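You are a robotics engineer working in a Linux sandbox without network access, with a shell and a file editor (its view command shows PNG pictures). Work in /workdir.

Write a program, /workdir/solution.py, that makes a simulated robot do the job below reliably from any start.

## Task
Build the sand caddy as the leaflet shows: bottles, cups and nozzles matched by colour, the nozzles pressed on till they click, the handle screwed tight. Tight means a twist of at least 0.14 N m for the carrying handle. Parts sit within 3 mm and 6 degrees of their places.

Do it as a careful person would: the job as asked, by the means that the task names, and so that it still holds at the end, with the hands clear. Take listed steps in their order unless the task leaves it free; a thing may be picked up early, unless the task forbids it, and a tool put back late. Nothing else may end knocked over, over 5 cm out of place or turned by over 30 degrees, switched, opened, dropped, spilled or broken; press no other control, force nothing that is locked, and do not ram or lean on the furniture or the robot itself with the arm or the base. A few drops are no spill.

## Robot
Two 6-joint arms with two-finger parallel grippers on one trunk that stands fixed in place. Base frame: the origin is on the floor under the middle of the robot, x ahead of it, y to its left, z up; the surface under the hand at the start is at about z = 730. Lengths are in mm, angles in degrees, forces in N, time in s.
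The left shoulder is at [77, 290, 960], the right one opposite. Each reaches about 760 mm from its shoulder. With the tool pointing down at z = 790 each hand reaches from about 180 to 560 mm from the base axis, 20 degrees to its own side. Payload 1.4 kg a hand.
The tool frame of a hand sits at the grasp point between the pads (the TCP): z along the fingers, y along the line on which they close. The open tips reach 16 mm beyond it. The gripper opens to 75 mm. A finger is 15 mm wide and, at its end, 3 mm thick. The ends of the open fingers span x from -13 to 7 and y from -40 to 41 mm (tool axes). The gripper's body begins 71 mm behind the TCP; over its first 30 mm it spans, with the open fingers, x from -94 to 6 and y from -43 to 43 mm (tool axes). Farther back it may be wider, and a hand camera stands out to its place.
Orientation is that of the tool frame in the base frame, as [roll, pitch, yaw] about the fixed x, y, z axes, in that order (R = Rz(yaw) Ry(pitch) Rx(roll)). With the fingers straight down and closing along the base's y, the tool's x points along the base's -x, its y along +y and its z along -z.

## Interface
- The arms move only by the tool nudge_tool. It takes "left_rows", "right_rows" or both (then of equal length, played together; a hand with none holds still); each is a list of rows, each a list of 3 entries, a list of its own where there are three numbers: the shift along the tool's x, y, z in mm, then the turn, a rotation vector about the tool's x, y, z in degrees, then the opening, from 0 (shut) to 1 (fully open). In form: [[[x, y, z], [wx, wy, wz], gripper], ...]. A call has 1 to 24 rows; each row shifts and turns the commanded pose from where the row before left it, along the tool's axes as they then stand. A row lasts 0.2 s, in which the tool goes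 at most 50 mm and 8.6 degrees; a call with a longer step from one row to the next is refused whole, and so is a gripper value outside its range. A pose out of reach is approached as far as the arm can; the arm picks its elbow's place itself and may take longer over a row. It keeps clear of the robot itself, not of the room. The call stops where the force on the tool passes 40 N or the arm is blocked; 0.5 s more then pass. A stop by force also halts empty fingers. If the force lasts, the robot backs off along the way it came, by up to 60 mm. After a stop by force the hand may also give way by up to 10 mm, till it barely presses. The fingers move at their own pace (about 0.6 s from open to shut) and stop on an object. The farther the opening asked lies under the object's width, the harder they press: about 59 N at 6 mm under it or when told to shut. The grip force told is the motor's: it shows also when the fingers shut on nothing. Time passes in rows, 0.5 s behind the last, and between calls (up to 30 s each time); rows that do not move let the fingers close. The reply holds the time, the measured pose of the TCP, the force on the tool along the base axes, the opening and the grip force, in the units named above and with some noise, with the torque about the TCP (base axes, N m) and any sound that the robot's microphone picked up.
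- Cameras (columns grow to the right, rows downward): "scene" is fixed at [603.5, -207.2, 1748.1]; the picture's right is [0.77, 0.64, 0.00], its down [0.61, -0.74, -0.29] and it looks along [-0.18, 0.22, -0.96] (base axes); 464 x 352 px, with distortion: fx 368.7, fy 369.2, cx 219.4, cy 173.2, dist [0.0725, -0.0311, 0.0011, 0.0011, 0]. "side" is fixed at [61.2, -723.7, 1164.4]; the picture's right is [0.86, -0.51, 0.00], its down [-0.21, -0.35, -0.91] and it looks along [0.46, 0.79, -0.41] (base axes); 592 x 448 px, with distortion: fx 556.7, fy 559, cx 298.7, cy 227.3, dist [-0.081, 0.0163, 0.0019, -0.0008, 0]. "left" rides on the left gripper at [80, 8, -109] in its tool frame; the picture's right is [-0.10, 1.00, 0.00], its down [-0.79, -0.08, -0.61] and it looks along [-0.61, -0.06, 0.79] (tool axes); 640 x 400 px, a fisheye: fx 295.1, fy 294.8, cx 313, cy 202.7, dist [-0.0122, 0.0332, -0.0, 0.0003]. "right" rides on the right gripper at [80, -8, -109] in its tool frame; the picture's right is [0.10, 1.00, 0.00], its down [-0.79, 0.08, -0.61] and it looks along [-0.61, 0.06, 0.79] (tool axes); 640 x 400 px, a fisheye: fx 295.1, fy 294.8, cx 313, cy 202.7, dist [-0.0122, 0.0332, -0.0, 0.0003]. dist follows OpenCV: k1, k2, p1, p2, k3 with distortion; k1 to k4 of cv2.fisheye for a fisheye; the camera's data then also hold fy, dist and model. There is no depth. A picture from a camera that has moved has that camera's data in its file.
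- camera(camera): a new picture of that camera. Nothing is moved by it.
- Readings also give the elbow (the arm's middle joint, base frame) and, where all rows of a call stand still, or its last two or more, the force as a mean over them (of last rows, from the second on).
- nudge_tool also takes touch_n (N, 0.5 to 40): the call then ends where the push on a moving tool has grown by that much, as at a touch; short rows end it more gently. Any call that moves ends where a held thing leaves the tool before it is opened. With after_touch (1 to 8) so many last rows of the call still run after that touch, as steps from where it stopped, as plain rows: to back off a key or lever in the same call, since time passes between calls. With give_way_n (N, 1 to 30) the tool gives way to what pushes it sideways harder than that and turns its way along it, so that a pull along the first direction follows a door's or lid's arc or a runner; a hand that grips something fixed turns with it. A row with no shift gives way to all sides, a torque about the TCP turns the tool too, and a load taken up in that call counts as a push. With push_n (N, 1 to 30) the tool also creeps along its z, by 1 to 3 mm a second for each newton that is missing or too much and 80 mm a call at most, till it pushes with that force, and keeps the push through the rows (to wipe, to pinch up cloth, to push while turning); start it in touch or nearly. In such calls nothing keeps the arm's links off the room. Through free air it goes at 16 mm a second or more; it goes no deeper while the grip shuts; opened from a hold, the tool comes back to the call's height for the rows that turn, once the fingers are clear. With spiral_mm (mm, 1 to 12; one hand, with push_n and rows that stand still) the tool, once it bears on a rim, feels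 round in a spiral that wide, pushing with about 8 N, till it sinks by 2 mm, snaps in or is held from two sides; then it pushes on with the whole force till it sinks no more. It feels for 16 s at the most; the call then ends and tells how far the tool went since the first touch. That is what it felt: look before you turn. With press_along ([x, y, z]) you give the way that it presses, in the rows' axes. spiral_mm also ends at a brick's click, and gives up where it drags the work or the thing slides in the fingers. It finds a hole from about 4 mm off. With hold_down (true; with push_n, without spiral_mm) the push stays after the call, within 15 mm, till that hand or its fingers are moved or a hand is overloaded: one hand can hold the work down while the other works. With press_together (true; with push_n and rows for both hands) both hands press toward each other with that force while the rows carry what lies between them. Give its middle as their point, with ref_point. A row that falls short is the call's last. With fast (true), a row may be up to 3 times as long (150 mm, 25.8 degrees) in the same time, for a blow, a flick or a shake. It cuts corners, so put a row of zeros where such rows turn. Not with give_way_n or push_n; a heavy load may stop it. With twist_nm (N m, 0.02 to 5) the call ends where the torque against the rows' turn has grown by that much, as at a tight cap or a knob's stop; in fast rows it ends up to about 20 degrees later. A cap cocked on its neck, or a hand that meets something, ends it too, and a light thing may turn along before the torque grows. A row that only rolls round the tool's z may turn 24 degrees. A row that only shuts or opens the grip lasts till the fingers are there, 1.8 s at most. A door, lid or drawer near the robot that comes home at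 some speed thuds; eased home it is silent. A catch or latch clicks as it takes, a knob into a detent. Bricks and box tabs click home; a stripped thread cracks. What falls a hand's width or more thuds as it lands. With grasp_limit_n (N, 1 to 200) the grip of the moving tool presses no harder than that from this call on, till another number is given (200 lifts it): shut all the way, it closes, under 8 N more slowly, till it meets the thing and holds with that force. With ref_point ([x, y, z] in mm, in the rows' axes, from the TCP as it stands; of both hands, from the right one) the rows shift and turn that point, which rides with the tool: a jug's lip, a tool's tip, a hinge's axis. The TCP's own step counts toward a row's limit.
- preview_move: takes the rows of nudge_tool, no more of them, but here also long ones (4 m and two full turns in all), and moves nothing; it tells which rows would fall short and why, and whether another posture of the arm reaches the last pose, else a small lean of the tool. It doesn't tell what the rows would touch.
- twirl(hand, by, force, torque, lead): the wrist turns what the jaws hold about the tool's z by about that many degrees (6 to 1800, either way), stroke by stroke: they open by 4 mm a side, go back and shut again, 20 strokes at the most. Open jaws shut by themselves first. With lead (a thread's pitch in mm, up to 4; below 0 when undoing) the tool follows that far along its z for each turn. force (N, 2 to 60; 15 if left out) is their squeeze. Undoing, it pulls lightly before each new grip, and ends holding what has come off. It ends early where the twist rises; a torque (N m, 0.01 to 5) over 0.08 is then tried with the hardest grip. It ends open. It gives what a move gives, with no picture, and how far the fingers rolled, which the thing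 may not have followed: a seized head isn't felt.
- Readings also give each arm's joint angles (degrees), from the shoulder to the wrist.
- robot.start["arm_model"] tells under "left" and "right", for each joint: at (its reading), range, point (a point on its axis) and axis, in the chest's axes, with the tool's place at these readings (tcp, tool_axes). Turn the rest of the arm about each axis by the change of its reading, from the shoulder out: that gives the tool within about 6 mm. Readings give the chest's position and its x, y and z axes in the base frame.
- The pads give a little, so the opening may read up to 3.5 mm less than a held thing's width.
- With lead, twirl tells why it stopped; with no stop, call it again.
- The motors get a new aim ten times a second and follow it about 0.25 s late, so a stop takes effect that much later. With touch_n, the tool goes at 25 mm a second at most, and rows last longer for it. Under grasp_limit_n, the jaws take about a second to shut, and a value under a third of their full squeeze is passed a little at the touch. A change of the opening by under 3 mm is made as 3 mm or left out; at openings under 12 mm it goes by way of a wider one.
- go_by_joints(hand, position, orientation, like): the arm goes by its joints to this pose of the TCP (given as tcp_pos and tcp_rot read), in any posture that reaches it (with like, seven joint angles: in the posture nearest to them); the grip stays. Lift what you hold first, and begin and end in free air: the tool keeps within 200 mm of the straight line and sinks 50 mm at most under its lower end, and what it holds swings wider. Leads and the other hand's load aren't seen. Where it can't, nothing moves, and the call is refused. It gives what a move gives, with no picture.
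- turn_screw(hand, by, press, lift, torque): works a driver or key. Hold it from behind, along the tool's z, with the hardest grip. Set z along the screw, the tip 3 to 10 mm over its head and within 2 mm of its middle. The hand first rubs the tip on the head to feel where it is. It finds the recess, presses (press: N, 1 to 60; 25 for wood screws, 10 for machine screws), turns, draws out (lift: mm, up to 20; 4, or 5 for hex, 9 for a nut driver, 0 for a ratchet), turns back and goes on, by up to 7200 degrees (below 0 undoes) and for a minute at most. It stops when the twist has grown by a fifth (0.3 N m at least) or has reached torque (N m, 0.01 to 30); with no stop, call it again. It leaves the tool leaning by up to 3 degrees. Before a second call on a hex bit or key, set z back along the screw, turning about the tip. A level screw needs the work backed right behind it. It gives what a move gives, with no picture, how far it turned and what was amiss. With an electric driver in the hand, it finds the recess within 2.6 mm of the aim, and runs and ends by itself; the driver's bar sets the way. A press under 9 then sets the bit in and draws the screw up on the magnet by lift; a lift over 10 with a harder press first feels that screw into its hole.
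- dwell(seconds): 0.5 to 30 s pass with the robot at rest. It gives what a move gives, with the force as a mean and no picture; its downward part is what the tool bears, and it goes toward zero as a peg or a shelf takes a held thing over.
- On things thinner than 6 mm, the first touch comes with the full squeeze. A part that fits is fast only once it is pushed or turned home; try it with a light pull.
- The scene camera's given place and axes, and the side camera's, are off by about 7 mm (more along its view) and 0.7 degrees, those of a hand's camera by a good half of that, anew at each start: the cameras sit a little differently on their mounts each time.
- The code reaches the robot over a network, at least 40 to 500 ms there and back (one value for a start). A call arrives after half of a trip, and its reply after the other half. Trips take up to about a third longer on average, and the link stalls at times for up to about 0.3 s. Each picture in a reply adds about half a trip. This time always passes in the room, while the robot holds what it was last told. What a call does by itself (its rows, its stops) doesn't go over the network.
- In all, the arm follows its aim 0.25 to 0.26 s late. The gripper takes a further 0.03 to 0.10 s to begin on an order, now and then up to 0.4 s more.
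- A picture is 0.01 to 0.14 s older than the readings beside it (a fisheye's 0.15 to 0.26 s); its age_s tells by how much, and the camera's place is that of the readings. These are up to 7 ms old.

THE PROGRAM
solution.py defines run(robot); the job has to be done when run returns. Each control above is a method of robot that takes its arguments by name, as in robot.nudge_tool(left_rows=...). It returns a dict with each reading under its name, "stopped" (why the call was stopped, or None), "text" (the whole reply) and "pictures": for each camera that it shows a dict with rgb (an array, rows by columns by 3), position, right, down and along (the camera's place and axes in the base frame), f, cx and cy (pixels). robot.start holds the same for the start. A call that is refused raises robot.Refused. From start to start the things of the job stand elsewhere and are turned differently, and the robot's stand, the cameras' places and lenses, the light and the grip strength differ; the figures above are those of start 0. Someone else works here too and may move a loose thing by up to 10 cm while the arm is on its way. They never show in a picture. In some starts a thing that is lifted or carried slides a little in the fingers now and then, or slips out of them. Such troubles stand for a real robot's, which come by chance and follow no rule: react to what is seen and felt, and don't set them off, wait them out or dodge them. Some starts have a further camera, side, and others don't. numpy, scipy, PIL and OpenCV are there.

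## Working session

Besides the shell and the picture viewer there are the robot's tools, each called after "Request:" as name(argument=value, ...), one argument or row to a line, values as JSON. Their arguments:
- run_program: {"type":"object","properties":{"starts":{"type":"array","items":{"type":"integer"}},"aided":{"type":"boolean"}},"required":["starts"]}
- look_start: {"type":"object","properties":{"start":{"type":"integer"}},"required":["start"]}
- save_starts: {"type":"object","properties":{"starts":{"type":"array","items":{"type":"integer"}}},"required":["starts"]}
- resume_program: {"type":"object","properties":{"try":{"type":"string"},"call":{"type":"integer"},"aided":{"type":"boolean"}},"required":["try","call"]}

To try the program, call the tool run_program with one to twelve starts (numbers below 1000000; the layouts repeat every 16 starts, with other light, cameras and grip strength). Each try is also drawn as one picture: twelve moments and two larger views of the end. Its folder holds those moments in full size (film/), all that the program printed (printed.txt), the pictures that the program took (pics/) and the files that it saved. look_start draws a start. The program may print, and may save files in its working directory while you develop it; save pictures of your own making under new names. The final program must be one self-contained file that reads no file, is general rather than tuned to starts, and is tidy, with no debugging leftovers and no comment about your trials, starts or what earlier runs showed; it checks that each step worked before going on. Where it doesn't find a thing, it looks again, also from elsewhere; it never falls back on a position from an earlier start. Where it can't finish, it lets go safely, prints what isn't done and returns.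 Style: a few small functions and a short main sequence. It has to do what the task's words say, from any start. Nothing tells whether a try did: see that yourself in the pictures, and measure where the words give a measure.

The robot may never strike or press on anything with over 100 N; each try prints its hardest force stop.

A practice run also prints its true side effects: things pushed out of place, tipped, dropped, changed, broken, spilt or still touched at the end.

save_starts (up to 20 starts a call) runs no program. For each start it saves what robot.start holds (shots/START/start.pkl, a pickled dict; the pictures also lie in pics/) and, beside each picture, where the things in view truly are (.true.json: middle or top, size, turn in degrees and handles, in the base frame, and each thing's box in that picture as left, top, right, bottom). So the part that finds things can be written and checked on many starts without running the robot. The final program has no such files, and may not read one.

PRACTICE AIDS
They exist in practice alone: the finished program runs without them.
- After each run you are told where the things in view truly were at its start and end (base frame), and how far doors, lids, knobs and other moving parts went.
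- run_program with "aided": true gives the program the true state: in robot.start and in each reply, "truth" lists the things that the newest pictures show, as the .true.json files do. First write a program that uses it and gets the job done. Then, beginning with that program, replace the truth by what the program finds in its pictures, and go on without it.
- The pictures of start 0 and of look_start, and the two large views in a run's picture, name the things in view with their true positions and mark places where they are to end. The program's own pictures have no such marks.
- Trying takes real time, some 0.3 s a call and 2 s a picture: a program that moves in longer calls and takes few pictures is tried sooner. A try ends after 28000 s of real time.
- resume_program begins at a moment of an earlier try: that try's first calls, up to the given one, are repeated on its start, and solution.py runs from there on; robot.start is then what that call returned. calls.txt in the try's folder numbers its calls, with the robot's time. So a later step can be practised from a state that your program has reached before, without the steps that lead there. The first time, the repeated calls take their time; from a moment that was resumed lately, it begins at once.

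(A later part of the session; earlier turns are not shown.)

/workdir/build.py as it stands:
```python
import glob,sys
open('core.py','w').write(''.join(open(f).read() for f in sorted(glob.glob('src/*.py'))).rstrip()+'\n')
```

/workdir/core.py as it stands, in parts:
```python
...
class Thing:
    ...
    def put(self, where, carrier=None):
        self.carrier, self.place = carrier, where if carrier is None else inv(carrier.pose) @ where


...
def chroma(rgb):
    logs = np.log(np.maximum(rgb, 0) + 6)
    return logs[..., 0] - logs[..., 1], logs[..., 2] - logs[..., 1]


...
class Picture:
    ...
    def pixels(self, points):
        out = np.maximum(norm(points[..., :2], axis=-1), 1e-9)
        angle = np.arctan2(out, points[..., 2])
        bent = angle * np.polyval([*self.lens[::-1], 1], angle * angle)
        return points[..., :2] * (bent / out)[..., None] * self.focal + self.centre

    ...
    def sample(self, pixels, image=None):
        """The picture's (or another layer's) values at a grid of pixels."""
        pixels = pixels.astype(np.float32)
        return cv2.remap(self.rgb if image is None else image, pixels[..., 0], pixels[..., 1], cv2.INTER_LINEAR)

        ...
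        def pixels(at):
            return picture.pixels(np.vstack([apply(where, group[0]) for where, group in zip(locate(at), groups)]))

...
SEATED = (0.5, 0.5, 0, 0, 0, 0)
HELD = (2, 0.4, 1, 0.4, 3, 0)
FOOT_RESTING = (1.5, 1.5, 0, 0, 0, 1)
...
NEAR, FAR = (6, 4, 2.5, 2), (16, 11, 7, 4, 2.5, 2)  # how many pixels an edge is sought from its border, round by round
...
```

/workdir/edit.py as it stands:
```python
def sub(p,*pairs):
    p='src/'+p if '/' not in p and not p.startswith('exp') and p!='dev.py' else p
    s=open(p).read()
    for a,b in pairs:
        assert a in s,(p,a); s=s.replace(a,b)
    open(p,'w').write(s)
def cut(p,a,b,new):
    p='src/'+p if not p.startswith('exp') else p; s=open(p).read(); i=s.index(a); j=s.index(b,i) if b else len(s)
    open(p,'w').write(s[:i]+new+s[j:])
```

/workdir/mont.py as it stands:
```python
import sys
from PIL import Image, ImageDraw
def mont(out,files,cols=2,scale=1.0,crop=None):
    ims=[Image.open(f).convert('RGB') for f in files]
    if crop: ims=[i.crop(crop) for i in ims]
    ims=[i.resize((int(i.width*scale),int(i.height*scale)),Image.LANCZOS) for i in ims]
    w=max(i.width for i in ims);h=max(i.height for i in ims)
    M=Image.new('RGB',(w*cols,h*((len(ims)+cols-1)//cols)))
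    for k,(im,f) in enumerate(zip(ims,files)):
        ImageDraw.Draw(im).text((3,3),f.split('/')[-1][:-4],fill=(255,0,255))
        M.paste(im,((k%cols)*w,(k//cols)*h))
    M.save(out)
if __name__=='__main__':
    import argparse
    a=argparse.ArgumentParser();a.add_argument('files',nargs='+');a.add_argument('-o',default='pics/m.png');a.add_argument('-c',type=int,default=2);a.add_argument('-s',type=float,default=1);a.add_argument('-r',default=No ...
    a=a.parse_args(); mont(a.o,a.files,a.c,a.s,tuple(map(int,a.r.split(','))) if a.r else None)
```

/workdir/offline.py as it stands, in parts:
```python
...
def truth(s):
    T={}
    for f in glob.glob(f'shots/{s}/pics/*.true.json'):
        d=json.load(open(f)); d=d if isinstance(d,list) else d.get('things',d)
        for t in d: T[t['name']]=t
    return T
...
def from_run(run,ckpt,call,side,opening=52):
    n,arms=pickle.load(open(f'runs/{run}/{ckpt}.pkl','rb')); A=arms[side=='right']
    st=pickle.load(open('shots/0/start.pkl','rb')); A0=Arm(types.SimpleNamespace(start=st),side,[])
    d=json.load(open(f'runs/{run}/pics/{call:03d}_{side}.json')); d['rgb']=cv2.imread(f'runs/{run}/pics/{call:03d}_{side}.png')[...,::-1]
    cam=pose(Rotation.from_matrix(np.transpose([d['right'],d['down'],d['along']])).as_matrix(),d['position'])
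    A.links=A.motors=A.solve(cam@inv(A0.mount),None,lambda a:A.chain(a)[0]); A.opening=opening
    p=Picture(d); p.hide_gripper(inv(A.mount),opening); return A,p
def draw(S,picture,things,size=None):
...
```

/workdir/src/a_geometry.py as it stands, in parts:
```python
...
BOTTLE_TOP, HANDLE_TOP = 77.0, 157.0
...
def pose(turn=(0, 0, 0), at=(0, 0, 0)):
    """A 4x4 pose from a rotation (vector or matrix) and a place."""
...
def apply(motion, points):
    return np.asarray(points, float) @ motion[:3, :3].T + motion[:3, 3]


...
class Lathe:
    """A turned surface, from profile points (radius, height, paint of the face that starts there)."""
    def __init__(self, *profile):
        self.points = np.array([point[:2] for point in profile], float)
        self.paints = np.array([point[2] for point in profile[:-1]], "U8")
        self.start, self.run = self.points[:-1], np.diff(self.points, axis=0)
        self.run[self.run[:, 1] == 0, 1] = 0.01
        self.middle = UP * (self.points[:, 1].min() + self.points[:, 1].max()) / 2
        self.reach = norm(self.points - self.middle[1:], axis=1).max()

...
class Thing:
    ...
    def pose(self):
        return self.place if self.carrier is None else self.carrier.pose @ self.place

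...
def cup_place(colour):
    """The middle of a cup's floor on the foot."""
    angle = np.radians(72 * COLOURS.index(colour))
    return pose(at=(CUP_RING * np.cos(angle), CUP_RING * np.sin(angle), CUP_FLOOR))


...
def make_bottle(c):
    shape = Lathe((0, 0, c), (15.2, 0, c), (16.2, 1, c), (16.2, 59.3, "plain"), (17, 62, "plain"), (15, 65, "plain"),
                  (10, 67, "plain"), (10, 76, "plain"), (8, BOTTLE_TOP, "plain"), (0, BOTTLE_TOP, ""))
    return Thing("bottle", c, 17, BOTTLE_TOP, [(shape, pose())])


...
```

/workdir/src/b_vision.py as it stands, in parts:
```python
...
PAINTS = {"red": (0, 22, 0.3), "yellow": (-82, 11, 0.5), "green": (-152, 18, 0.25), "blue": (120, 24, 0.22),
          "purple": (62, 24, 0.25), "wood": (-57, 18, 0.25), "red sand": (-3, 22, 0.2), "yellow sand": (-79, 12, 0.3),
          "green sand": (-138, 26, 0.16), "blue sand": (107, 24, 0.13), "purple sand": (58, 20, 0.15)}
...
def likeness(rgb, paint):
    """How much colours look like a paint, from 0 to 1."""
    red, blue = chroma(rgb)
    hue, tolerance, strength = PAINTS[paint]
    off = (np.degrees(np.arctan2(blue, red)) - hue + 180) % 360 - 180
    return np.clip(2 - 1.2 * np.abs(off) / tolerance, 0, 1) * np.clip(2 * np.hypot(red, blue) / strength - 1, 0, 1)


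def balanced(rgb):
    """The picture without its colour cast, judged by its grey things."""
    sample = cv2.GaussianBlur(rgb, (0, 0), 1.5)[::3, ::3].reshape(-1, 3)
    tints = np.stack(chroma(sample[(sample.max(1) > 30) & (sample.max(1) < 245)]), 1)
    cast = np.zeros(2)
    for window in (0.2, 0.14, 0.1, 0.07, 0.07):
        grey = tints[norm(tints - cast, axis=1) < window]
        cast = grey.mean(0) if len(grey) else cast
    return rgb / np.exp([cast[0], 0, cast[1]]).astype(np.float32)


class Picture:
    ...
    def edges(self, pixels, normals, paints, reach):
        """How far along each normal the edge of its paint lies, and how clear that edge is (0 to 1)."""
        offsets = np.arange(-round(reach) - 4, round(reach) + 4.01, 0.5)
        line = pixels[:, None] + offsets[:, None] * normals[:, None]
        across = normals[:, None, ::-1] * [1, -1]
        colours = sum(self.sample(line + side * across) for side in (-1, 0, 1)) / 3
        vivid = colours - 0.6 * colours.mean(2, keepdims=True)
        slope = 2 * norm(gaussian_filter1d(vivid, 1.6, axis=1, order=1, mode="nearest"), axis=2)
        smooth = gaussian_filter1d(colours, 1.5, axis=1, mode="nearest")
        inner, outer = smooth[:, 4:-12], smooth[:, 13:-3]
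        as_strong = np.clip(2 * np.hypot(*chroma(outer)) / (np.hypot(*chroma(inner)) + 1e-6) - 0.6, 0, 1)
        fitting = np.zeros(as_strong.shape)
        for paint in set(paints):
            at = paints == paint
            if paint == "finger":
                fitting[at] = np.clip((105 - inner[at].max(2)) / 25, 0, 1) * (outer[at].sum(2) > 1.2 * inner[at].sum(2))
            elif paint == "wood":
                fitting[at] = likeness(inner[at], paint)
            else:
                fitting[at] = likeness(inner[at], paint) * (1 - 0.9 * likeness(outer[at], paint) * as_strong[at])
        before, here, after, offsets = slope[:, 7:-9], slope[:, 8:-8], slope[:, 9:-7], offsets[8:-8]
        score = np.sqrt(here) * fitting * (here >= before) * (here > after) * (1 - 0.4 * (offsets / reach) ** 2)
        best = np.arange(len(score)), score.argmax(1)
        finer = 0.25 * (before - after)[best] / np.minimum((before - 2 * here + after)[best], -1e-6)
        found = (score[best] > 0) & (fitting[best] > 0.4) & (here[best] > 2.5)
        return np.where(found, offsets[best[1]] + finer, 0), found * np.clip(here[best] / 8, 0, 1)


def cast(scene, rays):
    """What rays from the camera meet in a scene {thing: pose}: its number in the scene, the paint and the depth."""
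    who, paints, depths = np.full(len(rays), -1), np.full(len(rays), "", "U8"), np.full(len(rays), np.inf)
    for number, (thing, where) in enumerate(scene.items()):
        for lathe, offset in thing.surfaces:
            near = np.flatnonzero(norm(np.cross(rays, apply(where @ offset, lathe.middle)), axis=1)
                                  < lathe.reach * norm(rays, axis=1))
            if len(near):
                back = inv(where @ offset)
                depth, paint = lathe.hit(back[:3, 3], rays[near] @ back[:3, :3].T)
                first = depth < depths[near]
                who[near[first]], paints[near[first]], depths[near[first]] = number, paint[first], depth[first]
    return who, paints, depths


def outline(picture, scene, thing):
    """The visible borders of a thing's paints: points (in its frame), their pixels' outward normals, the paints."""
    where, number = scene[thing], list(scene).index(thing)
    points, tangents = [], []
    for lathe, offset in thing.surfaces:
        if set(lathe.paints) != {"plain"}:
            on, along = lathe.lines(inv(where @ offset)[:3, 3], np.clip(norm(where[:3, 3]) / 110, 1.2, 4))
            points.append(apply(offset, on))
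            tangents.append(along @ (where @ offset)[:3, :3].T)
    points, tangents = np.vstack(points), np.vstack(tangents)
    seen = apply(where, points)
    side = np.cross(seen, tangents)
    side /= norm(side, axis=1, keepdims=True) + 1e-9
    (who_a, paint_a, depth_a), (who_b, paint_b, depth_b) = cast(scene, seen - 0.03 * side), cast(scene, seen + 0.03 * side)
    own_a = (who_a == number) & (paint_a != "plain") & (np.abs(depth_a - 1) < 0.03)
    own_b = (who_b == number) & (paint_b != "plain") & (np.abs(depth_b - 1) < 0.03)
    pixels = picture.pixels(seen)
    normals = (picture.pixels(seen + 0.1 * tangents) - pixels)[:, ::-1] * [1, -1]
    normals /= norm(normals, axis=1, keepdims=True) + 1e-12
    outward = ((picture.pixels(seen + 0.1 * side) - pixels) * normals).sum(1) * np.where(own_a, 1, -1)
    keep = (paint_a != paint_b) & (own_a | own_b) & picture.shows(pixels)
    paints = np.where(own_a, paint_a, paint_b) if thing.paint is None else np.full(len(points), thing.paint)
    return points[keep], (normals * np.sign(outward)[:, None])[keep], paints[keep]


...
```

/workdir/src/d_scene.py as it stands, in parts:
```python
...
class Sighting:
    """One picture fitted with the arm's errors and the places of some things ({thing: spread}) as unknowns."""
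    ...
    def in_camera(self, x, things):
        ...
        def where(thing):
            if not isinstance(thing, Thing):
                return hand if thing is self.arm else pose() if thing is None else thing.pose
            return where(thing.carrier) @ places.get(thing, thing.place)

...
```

View /workdir/pics/m.png

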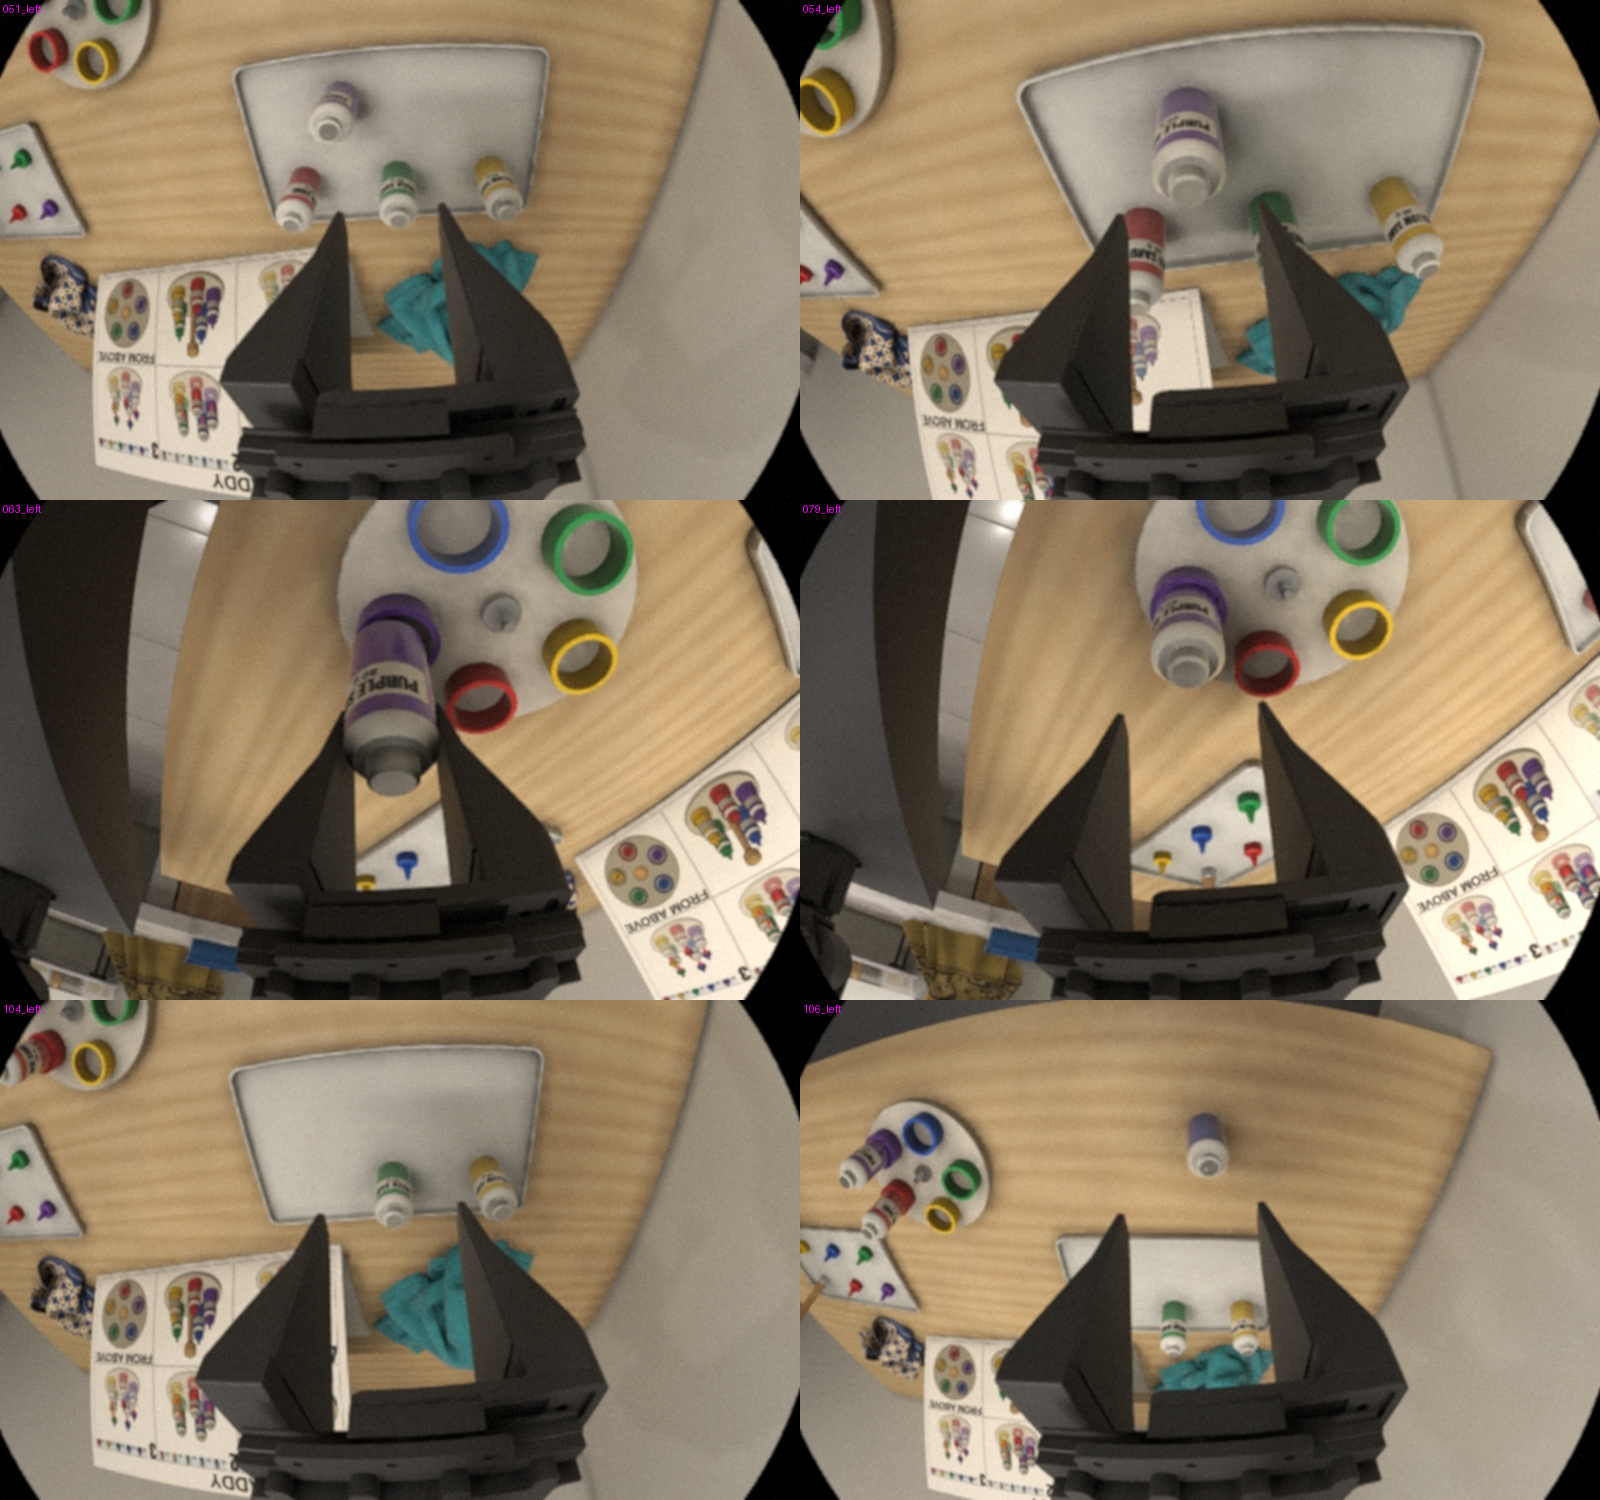

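```bash
cd /workdir && cat t14.py t15.py && cat > t16.py <<'E'
from offline import *
A,p=from_run('010_start0','hover_red',106,'left')
rgb=cv2.GaussianBlur(p.rgb,(0,0),.7)
for y in (95,102,110,130):
    print(y)
    for x in range(304,348,2):
        r,b=chroma(rgb[y,x]); print('  ',x,rgb[y,x].round(),round(float(r),2),round(float(b),2),round(np.degrees(np.arctan2(b,r))),round(float(np.hypot(r,b)),2))
E
python3 t16.py | head -100; python3 mont.py runs/010_start0/pics/106_left.png -c 1 -s 8 -r 280,70,380,160 -o pics/a.png;  python3 mont.py runs/010_start0/pics/{063,079,083,089}_left.png -c 2 -s 3.5 -r 220,40,420,260 -o pics/b.png
```

```text
from offline import *
rows=[]; tiles=[]
for s in range(16):
    A,p,foot,B,N,H,tp=setup(s,'left')
    for t in B:
        if t in tp: t.put(tp[t])
    S=Sighting(A,p,{foot:STILL,**{t:(.4,.4,0,0,0,0) for t in B if t in tp}},NEAR); S.accept()
    back=inv(A.pose@A.mount); line=f'{s:2d} '; row=[]
    def stat(pts):
        uv=p.pixels(apply(back,pts)); ok=p.shows(uv)
        if ok.sum()<5: return None
        c=np.median(p.sample(uv[None])[0][ok],0); r,b=chroma(c); return np.degrees(np.arctan2(b,r)),np.hypot(r,b),c.max()
    for t in B:
        st=None; tile=np.zeros((90,90,3),np.uint8)
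        if t in tp:
            c=t.pose[:3,3]; v=(A.pose@A.mount)[:3,3]-c; a0=np.arctan2(v[1],v[0])
            pts=np.array([c+[16.2*np.cos(a0+a),16.2*np.sin(a0+a),z] for a in np.linspace(-.8,.8,7) for z in(4,8,12,16)])
            who,_,_=cast({x:back@x.pose for x in B if x in tp},apply(back,pts))
            st=stat(pts[who==[x for x in B if x in tp].index(t)]) if (who==[x for x in B if x in tp].index(t)).any() else None
            u=p.pixels(apply(back,c+UP*38)); tile=np.clip(cv2.getRectSubPix(p.rgb,(90,90),tuple(u.tolist())),0,255).astype(np.uint8)
        row.append(tile)
        line+=' | '+(f'{t.colour[0]} {st[0]:4.0f} {st[1]:.2f} {st[2]:3.0f} m{S.match[t]:.2f}' if st else ' '*21)
    print(line); tiles.append(np.vstack(row))
cv2.imwrite('pics/m.png',cv2.resize(np.hstack(tiles)[...,::-1],None,fx=1.4,fy=1.4))
from offline import *
for s in range(16):
    A,p,foot,B,N,H,tp=setup(s,'left'); line=f'{s:2d}'
    for t in B:
        ok=spot(A,p,t); m=Sighting(A,p,{t:RESTING}) if ok else None
        sh=0
        if t in tp:
            keep=t.place; t.put(tp[t]); sh=Sighting(A,p,{t:RESTING}).shown[t]; t.place=keep
        line+=f' | {t.colour[0]} sh{sh:3d} '+(f'm{m.match[t]:.2f} e{norm((t.pose-tp[t])[:2,3]) if t in tp else -1:5.1f}' if ok else '-'*12)
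    print(line)
95
   304 [146. 129. 103.] 0.12 -0.22 -62 0.25
   306 [139. 122.  99.] 0.13 -0.2 -58 0.24
   308 [136. 118.  97.] 0.13 -0.19 -56 0.23
   310 [126. 111.  95.] 0.12 -0.15 -53 0.19
   312 [110. 100.  96.] 0.09 -0.05 -29 0.1
   314 [86. 80. 90.] 0.07 0.12 60 0.14
   316 [74. 72. 89.] 0.03 0.2 80 0.2
   318 [71. 69. 88.] 0.03 0.23 84 0.23
   320 [69. 68. 90.] 0.01 0.26 88 0.26
   322 [67. 67. 89.] 0.0 0.26 89 0.26
   324 [67. 67. 87.] 0.0 0.24 89 0.24
   326 [65. 63. 80.] 0.02 0.22 84 0.22
   328 [66. 62. 75.] 0.06 0.18 73 0.19
   330 [68. 62. 72.] 0.07 0.13 61 0.15
   332 [73. 65. 67.] 0.1 0.02 13 0.1
   334 [86. 78. 72.] 0.09 -0.06 -35 0.11
   336 [100.  89.  77.] 0.11 -0.14 -52 0.18
   338 [108.  95.  78.] 0.12 -0.18 -56 0.22
   340 [110.  96.  78.] 0.13 -0.19 -57 0.23
   342 [111.  97.  77.] 0.12 -0.21 -60 0.25
   344 [113. 100.  79.] 0.12 -0.22 -63 0.25
   346 [117. 102.  82.] 0.13 -0.21 -59 0.25
102
   304 [140. 122.  97.] 0.13 -0.22 -58 0.26
   306 [136. 117.  94.] 0.14 -0.2 -55 0.25
   308 [131. 113.  97.] 0.13 -0.15 -49 0.2
   310 [114. 103. 100.] 0.1 -0.02 -11 0.1
   312 [ 94.  89. 100.] 0.05 0.12 66 0.13
   314 [ 86.  85. 104.] 0.02 0.2 84 0.2
   316 [ 82.  82. 107.] 0.0 0.25 89 0.25
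   318 [ 77.  78. 106.] -0.01 0.28 92 0.28
   320 [ 75.  76. 104.] -0.01 0.29 92 0.29
   322 [ 73.  74. 101.] -0.01 0.29 93 0.29
   324 [ 74.  76. 100.] -0.02 0.26 95 0.26
   326 [71. 73. 96.] -0.02 0.26 93 0.26
   328 [70. 71. 91.] -0.01 0.24 93 0.24
   330 [70. 70. 87.] 0.01 0.2 89 0.2
   332 [72. 68. 80.] 0.06 0.16 69 0.17
   334 [75. 69. 76.] 0.07 0.08 49 0.11
   336 [81. 73. 73.] 0.09 -0.01 -5 0.1
   338 [86. 75. 65.] 0.13 -0.14 -47 0.19
   340 [86. 74. 57.] 0.14 -0.23 -58 0.27
   342 [89. 76. 58.] 0.15 -0.24 -59 0.28
   344 [94. 80. 61.] 0.15 -0.24 -59 0.28
   346 [102.  88.  67.] 0.14 -0.24 -60 0.28
110
   304 [152. 135. 107.] 0.12 -0.22 -61 0.25
   306 [151. 134. 109.] 0.11 -0.2 -60 0.23
   308 [143. 128. 109.] 0.11 -0.16 -55 0.19
   310 [126. 115. 113.] 0.08 -0.02 -13 0.09
   312 [103.  98. 114.] 0.05 0.14 71 0.15
   314 [ 91.  90. 115.] 0.01 0.23 87 0.23
   316 [ 85.  86. 114.] -0.01 0.27 92 0.27
   318 [ 84.  85. 112.] -0.0 0.27 91 0.27
   320 [ 85.  86. 111.] -0.01 0.23 92 0.23
   322 [ 90.  92. 110.] -0.02 0.17 98 0.17
   324 [ 96.  98. 114.] -0.02 0.14 98 0.14
   326 [ 95.  96. 110.] -0.01 0.13 94 0.13
   328 [ 90.  90. 105.] 0.0 0.14 90 0.14
   330 [84. 83. 96.] 0.01 0.14 85 0.14
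   332 [78. 75. 89.] 0.03 0.15 79 0.16
   334 [73. 70. 82.] 0.03 0.15 77 0.15
   336 [75. 72. 77.] 0.04 0.07 58 0.08
   338 [89. 83. 81.] 0.07 -0.03 -21 0.07
   340 [94. 85. 75.] 0.09 -0.12 -51 0.15
   342 [88. 77. 63.] 0.13 -0.19 -55 0.23
   344 [88. 77. 58.] 0.13 -0.26 -64 0.29
   346 [92. 78. 59.] 0.15 -0.26 -60 0.3
130
   304 [160. 142. 111.] 0.12 -0.23 -63 0.26
   306 [160. 142. 111.] 0.11 -0.23 -64 0.26
   308 [160. 145. 119.] 0.09 -0.19 -65 0.21
   310 [174. 166. 152.] 0.04 -0.09 -63 0.1
   312 [177. 175. 171.] 0.01 -0.02 -72 0.02
   314 [161. 163. 164.] -0.01 0.01 140 0.02
   316 [159. 161. 164.] -0.01 0.02 123 0.02
   318 [173. 176. 177.] -0.01 0.01 152 0.02
   320 [165. 168. 170.] -0.02 0.01 144 0.02
   322 [133. 134. 134.] -0.0 -0.0 -158 0.01
   324 [112. 113. 111.] -0.0 -0.01 -111 0.01
   326 [105. 103. 102.] 0.01 -0.01 -31 0.02
   328 [105. 104. 104.] 0.01 -0.01 -42 0.01
   330 [113. 112. 111.] 0.0 -0.01 -72 0.01
   332 [129. 130. 128.] -0.01 -0.01 -125 0.01
   334 [146. 146. 148.] -0.0 0.01 91 0.01
   336 [141. 142. 143.] -0.01 0.0 171 0.01
   338 [136. 138. 137.] -0.01 -0.0 -164 0.01
   340 [138. 134. 129.] 0.02 -0.04 -62 0.05
   342 [130. 121. 108.] 0.07 -0.11 -58 0.13
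   344 [122. 106.  84.] 0.14 -0.21 -57 0.25
   346 [125. 107.  83.] 0.15 -0.24 -59 0.28
```

View /workdir/pics/b.png

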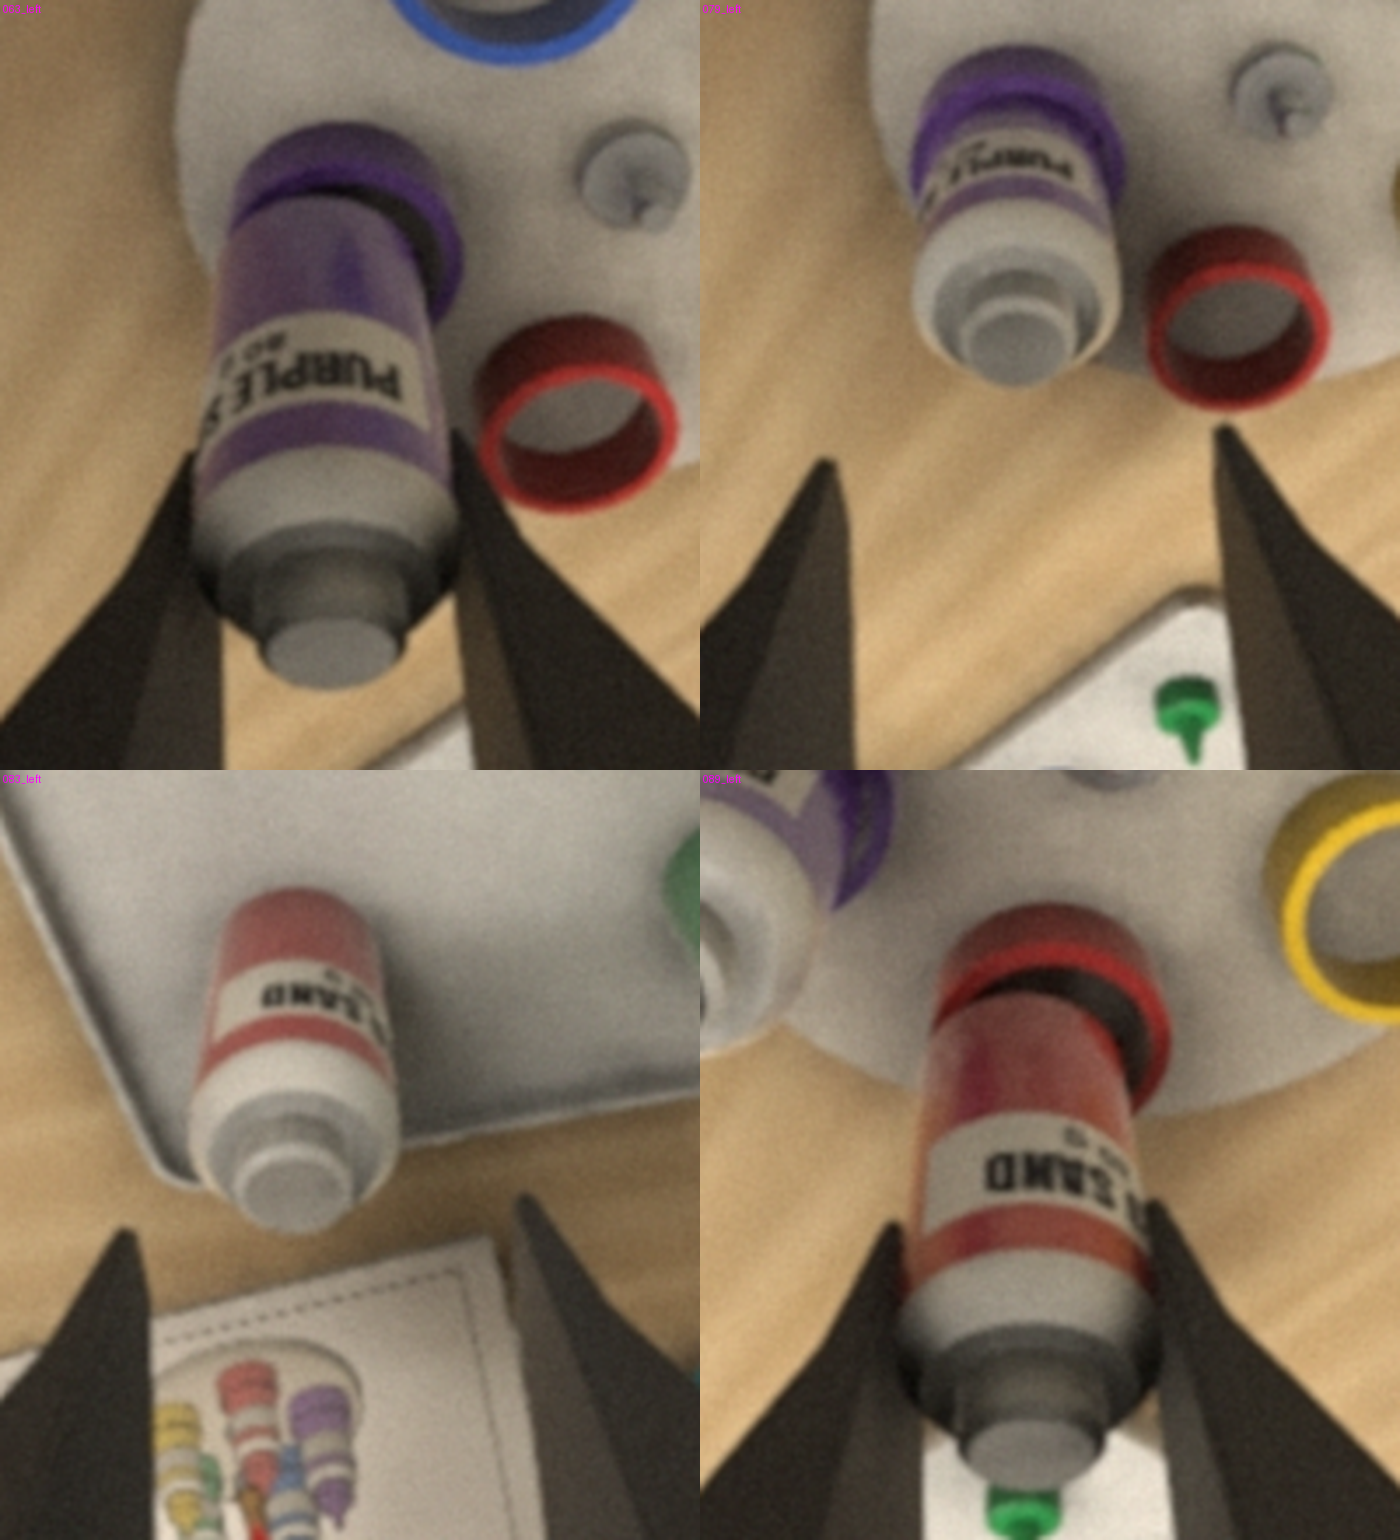

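```bash
cd /workdir && grep -n "fit \|placed\|took" runs/010_start0/dev.txt | sed -n 20,45p && cat > t17.py <<'E'
from offline import *
def cases():
    out=[]
    for ck,pic,col,mode in [('ready',51,'purple','tray'),('ready',54,'purple','tray'),('ready',54,'yellow','tray'),('hover_purple',63,'purple','hand'),('hover_purple',71,'purple','hand'),('hover_red',79,'purple','cup'),('hover_purple',83,'red','tray'),('hover_red',89,'red','hand'),('hover_red',101,'red','cup'),('hover_red',101,'purple','cup'),('hover_red',104,'green','tray'),('hover_red',104,'yellow','tray')]:
        A,p=from_run('010_start0',ck,pic,'left',32.5 if mode=='hand' else 52)
        T={t.name:t for t in A.things}; b=T[col+' bottle']; foot=T['foot']
        if pic in(79,): T['red bottle'].place=None
        if pic>=101: T['red bottle'].put(foot.pose@cup_place('red'),foot)
        if pic==83: T['purple bottle'].put(foot.pose@cup_place('purple'),foot)
        out.append((A,p,b,foot,mode,pic))
    return out
if __name__=='__main__':
    acc=[]; rs=np.arange(4,19,.2); hs=np.arange(50,82,.2)
    for A,p,b,foot,mode,pic in cases():
        loose={b:HELD,foot:FOOT_RESTING} if mode=='hand' else {b:SEATED,foot:FOOT_RESTING} if mode=='cup' else {b:(2,2,0,0,0,0)}
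        S=Sighting(A,p,loose,FAR); print(pic,b.name,mode,S.match[b],S.x[27:])
        W=S.in_camera(S.x,[b])[0]; eye=inv(W)[:3,3]; f=np.arctan2(eye[1],eye[0])
        g=cv2.GaussianBlur(np.log(p.rgb+10),(0,0),.8); gx=cv2.Sobel(g,-1,1,0)/8; gy=cv2.Sobel(g,-1,0,1)/8
        maps=[]
        for ang in (np.linspace(-1.2,1.2,25),np.r_[np.linspace(1.3,2.2,12),-np.linspace(1.3,2.2,12)],np.pi+np.linspace(-1,1,25)):
            R,H,a=np.meshgrid(rs,hs,f+ang); pts=np.stack([R*np.cos(a),R*np.sin(a),H],-1); p2=np.stack([R*np.cos(a+.01),R*np.sin(a+.01),H],-1)
            u=p.pixels(apply(W,pts)); t=p.pixels(apply(W,p2))-u; t/=norm(t,axis=-1,keepdims=True); u=u.reshape(-1,len(ang),2); t=t.reshape(u.shape)
            e=norm(p.sample(u,gx)*t[...,1:]-p.sample(u,gy)*t[...,:1],axis=-1); maps.append(np.minimum(e,.12).mean(1).reshape(len(hs),len(rs)))
        acc.append(np.hstack(maps))
    m=np.mean(acc,0)[::-1]; im=cv2.resize(cv2.applyColorMap((m/m.max()*255).astype(np.uint8),cv2.COLORMAP_INFERNO),None,fx=6,fy=6,interpolation=cv2.INTER_NEAREST)
    for k in range(3):
        for r in range(4,19,2): x=int((k*len(rs)+(r-4)/.2+.5)*6); cv2.putText(im,str(r),(x,15),0,.4,(255,255,255)); im[::6,x]=255
    for h in range(50,82,2): y=int((len(hs)-1-(h-50)/.2+.5)*6); cv2.putText(im,str(h),(0,y),0,.4,(255,255,255)); im[y,::6]=255
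    cv2.imwrite('pics/m.png',im)
E
python3 t17.py
```

```text
46:   fit 20 call 38 handle:0.26/102 moved [11.18 -3.99 -0.05] pass [ 0.01  0.01 -0.  ] 0.1s
49:   fit 21 call 41 red bottle:0.23/62 moved [ 1.58  1.   -0.05] pass [ 0. -0. -0.] 0.1s
50:   fit 22 call 41 red bottle:0.61/62 moved [-4.75  3.39 -0.37] pass [-0.01 -0.01 -0.01] 0.1s
51:   fit 23 call 41 red bottle:0.13/30 moved [ 4.25  8.12 -0.  ] pass [ 0.   -0.01 -0.  ] 0.1s
52:   fit 24 call 41 yellow bottle:0.23/64 moved [ 1.45  2.42 -0.07] pass [ 0. -0. -0.] 0.1s
53:   fit 25 call 41 yellow bottle:0.60/62 moved [-2.98 -2.32 -0.56] pass [-0.01  0.   -0.02] 0.1s
54:   fit 26 call 41 yellow bottle:0.09/43 moved [ 4.89  8.23 -0.  ] pass [ 0.01 -0.01 -0.  ] 0.1s
55:   fit 27 call 41 green bottle:0.22/60 moved [ 2.62  1.89 -0.02] pass [ 0. -0. -0.] 0.1s
56:   fit 28 call 41 green bottle:0.58/64 moved [-2.43 -0.19 -0.51] pass [-0.    0.   -0.02] 0.1s
57:   fit 29 call 41 purple bottle:0.45/60 moved [16.35 -6.75  0.45] pass [0.02 0.01 0.02] 0.1s
61:   fit 30 call 44 purple bottle:0.55/100 moved [-0.08 -1.    0.01] pass [0.   0.06 0.01] 0.1s
65:took purple bottle call 48 t=70.0 left at [479.35 261.18 791.23] head -5.2 tilt 12.2 lead [-0.07  0.71 -0.59 -0.11 -0.16 -0.31] F [-1.7 -0.7  0. ] T [-0.01 -0.03  0.  ] open 32.3 59.3
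69:   fit 31 call 51 purple bottle:0.44/79 foot:0.93/560 moved [ 0.04  0.13  0.01  0.08 -0.07  0.77  0.01  0.14] pass [0.11 0.02 0.27] 0.1s
81:   fit 32 call 58 purple bottle:0.60/75 foot:0.91/567 moved [-0.26  0.24  0.35  0.17 -0.09 -0.11 -0.22  0.05] pass [-0.03  0.02 -0.1 ] 0.1s
91:   fit 33 call 65 purple bottle:0.31/42 foot:0.89/464 moved [-0.41 -0.4  -0.91  0.79 -0.75  0.41 -0.7  -0.07] pass [0.1  0.09 0.35] 0.1s
92:placed [ 0. -0.  0.  0.  0.  0.] ([281.0, -1.0, 782.0], -114.0, 0, [744.0, 821.0]) ([322.0, 38.0, 747.0], 27.0, 0, [730.0, 764.0])
95:   fit 34 call 68 red bottle:0.50/102 moved [ 0.95 -2.78  0.04] pass [0.06 0.16 0.01] 0.1s
97:took red bottle call 70 t=95.9 left at [560.13 211.29 789.44] head -9.6 tilt 11.8 lead [ 0.12  1.09 -0.19 -0.18  0.25  0.23] F [0.9 0.3 3.2] T [-0.03  0.    0.02] open 32.7 58.9
101:   fit 35 call 73 red bottle:0.55/76 foot:0.76/356 moved [ 0.44  0.17  0.15  0.32  0.18 -0.32  1.9   0.07] pass [ 0.1  -0.21  0.39] 0.1s
116:   fit 36 call 83 red bottle:0.51/47 foot:0.79/268 moved [-0.61  0.69 -0.85 -0.14 -0.7   0.75 -1.6  -0.34] pass [0.1  0.2  0.34] 0.1s
117:placed [-0.14  0.6  -0.84 -0.14 -0.7  -0.  ] ([347.0, -11.0, 782.0], -179.0, 0, [744.0, 821.0]) ([322.0, 38.0, 747.0], 27.0, 0, [730.0, 764.0])
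119:   fit 37 call 85 yellow bottle:0.60/62 moved [-0.34 -0.48 -0.04] pass [-0.02  0.03 -0.02] 0.1s
120:   fit 38 call 85 green bottle:0.61/62 moved [ 0.06 -0.24 -0.02] pass [ 0.    0.02 -0.02] 0.1s
122:   fit 39 call 87 yellow bottle:0.66/56 moved [-0.17  0.01 -0.04] pass [-0.01 -0.   -0.03] 0.1s
123:   fit 40 call 87 green bottle:0.73/56 moved [-0.19 -0.17 -0.06] pass [-0.01  0.01 -0.04] 0.1s
124:   fit 41 call 87 blue bottle:0.17/64 moved [ 9.36 -3.69  0.1 ] pass [0.01 0.01 0.  ] 0.1s
51 purple bottle tray 0.5 [ 0.11 -0.52]
54 purple bottle tray 0.51 [-0.02 -1.77]
54 yellow bottle tray 0.75 [ 0.7  -0.94]
63 purple bottle hand 0.4625 [-0.02  0.01  0.05  0.02 -0.04 -0.09 -0.68 -0.17]
71 purple bottle hand 0.6 [-0.26  0.24  0.35  0.17 -0.09 -0.08 -0.31  0.02]
79 purple bottle cup 0.10869565217391304 [-0.36  0.11  0.41 -1.61 -0.2 ]
83 red bottle tray 0.5196078431372549 [ 0.92 -1.6 ]
89 red bottle hand 0.56 [-0.07  0.04  0.13  0.14 -0.07  0.08 -0.82 -0.16]
101 red bottle cup 0.22727272727272727 [-0.41 -0.14  0.27 -1.3  -0.46]
101 purple bottle cup 0.4186046511627907 [-0.28 -0.31  0.27 -1.34 -0.45]
104 green bottle tray 0.6129032258064516 [-0.71  0.98]
104 yellow bottle tray 0.5967741935483871 [-0.97  0.64]
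```

View /workdir/pics/m.png

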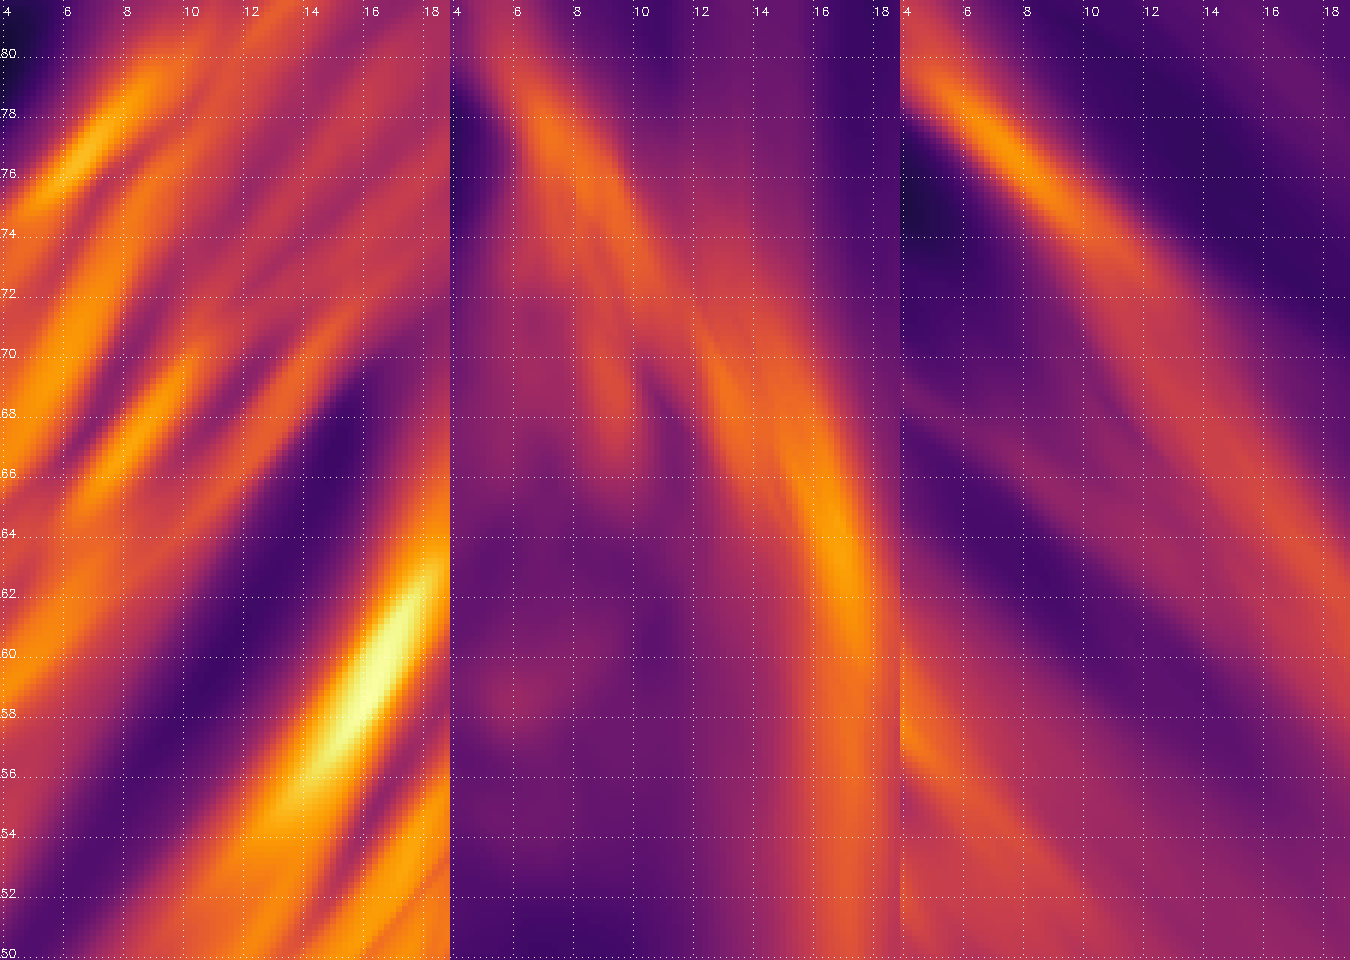

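```bash
cd /workdir && cp -r src src_v1 && python3 - <<'E'
from edit import *
sub('a_geometry.py',
('np.array([point[2] for point in profile[:-1]], "U8")','np.array([point[2] for point in profile[:-1]], "U12")'),
('''    shape = Lathe((0, 0, c), (15.2, 0, c), (16.2, 1, c), (16.2, 59.3, "plain"), (17, 62, "plain"), (15, 65, "plain"),
                  (10, 67, "plain"), (10, 76, "plain"), (8, BOTTLE_TOP, "plain"), (0, BOTTLE_TOP, ""))
''','''    sand = f"{c} sand"
    shape = Lathe((0, 0, sand), (15.5, 0, sand), (17, 1.5, sand), (17, 60.3, "white"), (17, 63, "white"), (13, 68.5, "white"),
                  (9, 68.5, "white"), (9, 75, "white"), (7, BOTTLE_TOP, "white"), (0, BOTTLE_TOP, ""))
'''))
sub('b_vision.py',
('np.full(len(rays), "", "U8")','np.full(len(rays), "", "U12")'),
('''    own_a = (who_a == number) & (paint_a != "plain") & (np.abs(depth_a - 1) < 0.03)
    own_b = (who_b == number) & (paint_b != "plain") & (np.abs(depth_b - 1) < 0.03)
''','''    own_a = (who_a == number) & (paint_a != "plain") & (np.abs(depth_a - 1) < 0.03)
    own_b = (who_b == number) & (paint_b != "plain") & (np.abs(depth_b - 1) < 0.03)
    own_a &= ~(own_b & (paint_a == "white"))
'''),
('''    paints = np.where(own_a, paint_a, paint_b) if thing.paint is None else np.full(len(points), thing.paint)
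    return points[keep], (normals * np.sign(outward)[:, None])[keep], paints[keep]''','''    return points[keep], (normals * np.sign(outward)[:, None])[keep], np.where(own_a, paint_a, paint_b)[keep]'''),
('''        as_strong = np.clip(2 * np.hypot(*chroma(outer)) / (np.hypot(*chroma(inner)) + 1e-6) - 0.6, 0, 1)
        fitting = np.zeros(as_strong.shape)
        for paint in set(paints):
            at = paints == paint
            if paint == "finger":
                fitting[at] = np.clip((105 - inner[at].max(2)) / 25, 0, 1) * (outer[at].sum(2) > 1.2 * inner[at].sum(2))
            elif paint == "wood":
                fitting[at] = likeness(inner[at], paint)
            else:
                fitting[at] = likeness(inner[at], paint) * (1 - 0.9 * likeness(outer[at], paint) * as_strong[at])
''','''        fitting = np.zeros(inner.shape[:2])
        for paint in set(paints):
            fitting[paints == paint] = bounds(inner[paints == paint], outer[paints == paint], paint)
'''),
('''def balanced(rgb):''','''def bounds(inner, outer, paint):
    """How much the colours on the two sides of an edge look like the border of a paint, from 0 to 1."""
    inside, outside = (red + 1j * blue for red, blue in (chroma(inner), chroma(outer)))
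    if paint == "finger":
        return np.clip((105 - inner.max(2)) / 25, 0, 1) * (outer.sum(2) > 1.2 * inner.sum(2))
    if paint == "wood":
        return likeness(inner, paint)
    if paint == "white":
        return np.clip(2.5 - abs(inside) / 0.07, 0, 1) * np.clip(0.5 + abs(outside) / 0.3, 0, 1)
    if paint.endswith("sand"):  # a bottle's glossy wall takes on some of the colour behind it
        hue, _, strength = PAINTS[paint]
        pure = 2.4 * strength * np.exp(1j * np.radians(hue))
        share = (inside - outside) * np.conj(pure - outside) / (abs(pure - outside) + 0.05) / abs(pure)
        return np.clip(5 * share.real - 0.5, 0, 1) * np.clip(3 - abs(np.angle(share, deg=True)) / 15, 0, 1)
    as_strong = np.clip(2 * abs(outside) / (abs(inside) + 1e-6) - 0.6, 0, 1)
    return likeness(inner, paint) * (1 - 0.9 * likeness(outer, paint) * as_strong)


def balanced(rgb):'''))
E
python3 build.py; cat > t18.py <<'E'
from t17 import *
tiles=[]
C=cases()
A,p=from_run('010_start0','hover_red',106,'left'); T={t.name:t for t in A.things}; T['blue bottle'].put(pose(at=(*truth(0)['blue sand bottle']['centre'][:2],730))); C.append((A,p,T['blue bottle'],T['foot'],'tray',106))
for A,p,b,foot,mode,pic in C:
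    for t in A.things:
        if t.kind=='bottle': t.surfaces=make_bottle(t.colour).surfaces
    loose={b:HELD,foot:FOOT_RESTING} if mode=='hand' else {b:SEATED,foot:FOOT_RESTING} if mode=='cup' else {b:(2,2,0,0,0,0)}
    S=Sighting(A,p,loose,FAR); print(pic,b.name,mode,round(S.match[b],2),S.shown[b],S.x[27:],S.match.get(foot))
    im=draw(S,p,[b],560 if mode=='hand' else 400); tiles.append(cv2.resize(im,(400,400)))
tiles+=[0*tiles[0]]*(-len(tiles)%4)
cv2.imwrite('pics/m.png',np.vstack([np.hstack(tiles[i:i+4]) for i in range(0,len(tiles),4)]))
E
python3 t18.py; python3 t15.py
```

```text
51 purple bottle tray 0.52 93 [ 0.2  -1.23] None
54 purple bottle tray 0.54 149 [ 0.29 -2.33] None
54 yellow bottle tray 0.7 115 [ 0.34 -1.41] None
63 purple bottle hand 0.68 129 [ 0.14 -0.12  0.24 -0.22 -0.56 -0.08 -0.68 -0.17] 0.9232142857142858
71 purple bottle hand 0.67 137 [-3.04 -0.47  0.75 -0.44  3.84 -0.08 -0.31  0.02] 0.9212880143112702
79 purple bottle cup 0.59 108 [-0.63 -0.72  0.37 -1.72 -0.22] 0.8813559322033898
83 red bottle tray 0.75 151 [ 1.28 -1.68] None
89 red bottle hand 0.7 121 [ 0.15 -0.06  0.34  0.08 -0.81  0.07 -0.83 -0.17] 0.7285318559556787
101 red bottle cup 0.62 110 [-0.74  0.5   0.24 -1.18 -0.48] 0.726027397260274
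101 purple bottle cup 0.49 121 [-0.18 -0.83  0.28 -1.44 -0.38] 0.7
104 green bottle tray 0.58 89 [-0.4   0.69] None
104 yellow bottle tray 0.66 89 [-0.64  0.5 ] None
106 blue bottle tray 0.02 60 [0.17 0.28] None
 0 | r sh 36 m0.86 e  1.8 | y sh 69 ------------ | g sh  0 ------------ | b sh 88 m0.76 e  2.9 | p sh 31 m0.58 e  0.5Traceback (most recent call last):
    m, n = a.shape[-2:]
    ^^^^
ValueError: not enough values to unpack (expected 2, got 0)

During handling of the above exception, another exception occurred:

Traceback (most recent call last):
  File "/workdir/t15.py", line 3, in <module>
    A,p,foot,B,N,H,tp=setup(s,'left'); line=f'{s:2d}'
                      ~~~~~^^^^^^^^^^
  File "/workdir/offline.py", line 16, in setup
    g=guess_foot(A,p); A.errors[BASE]=change(pose(at=-A.base)@foot.pose@inv(g)@pose(at=A.base))
                                                                        ~~~^^^
numpy.linalg.LinAlgError: 0-dimensional array given. Array must be at least two-dimensional
```

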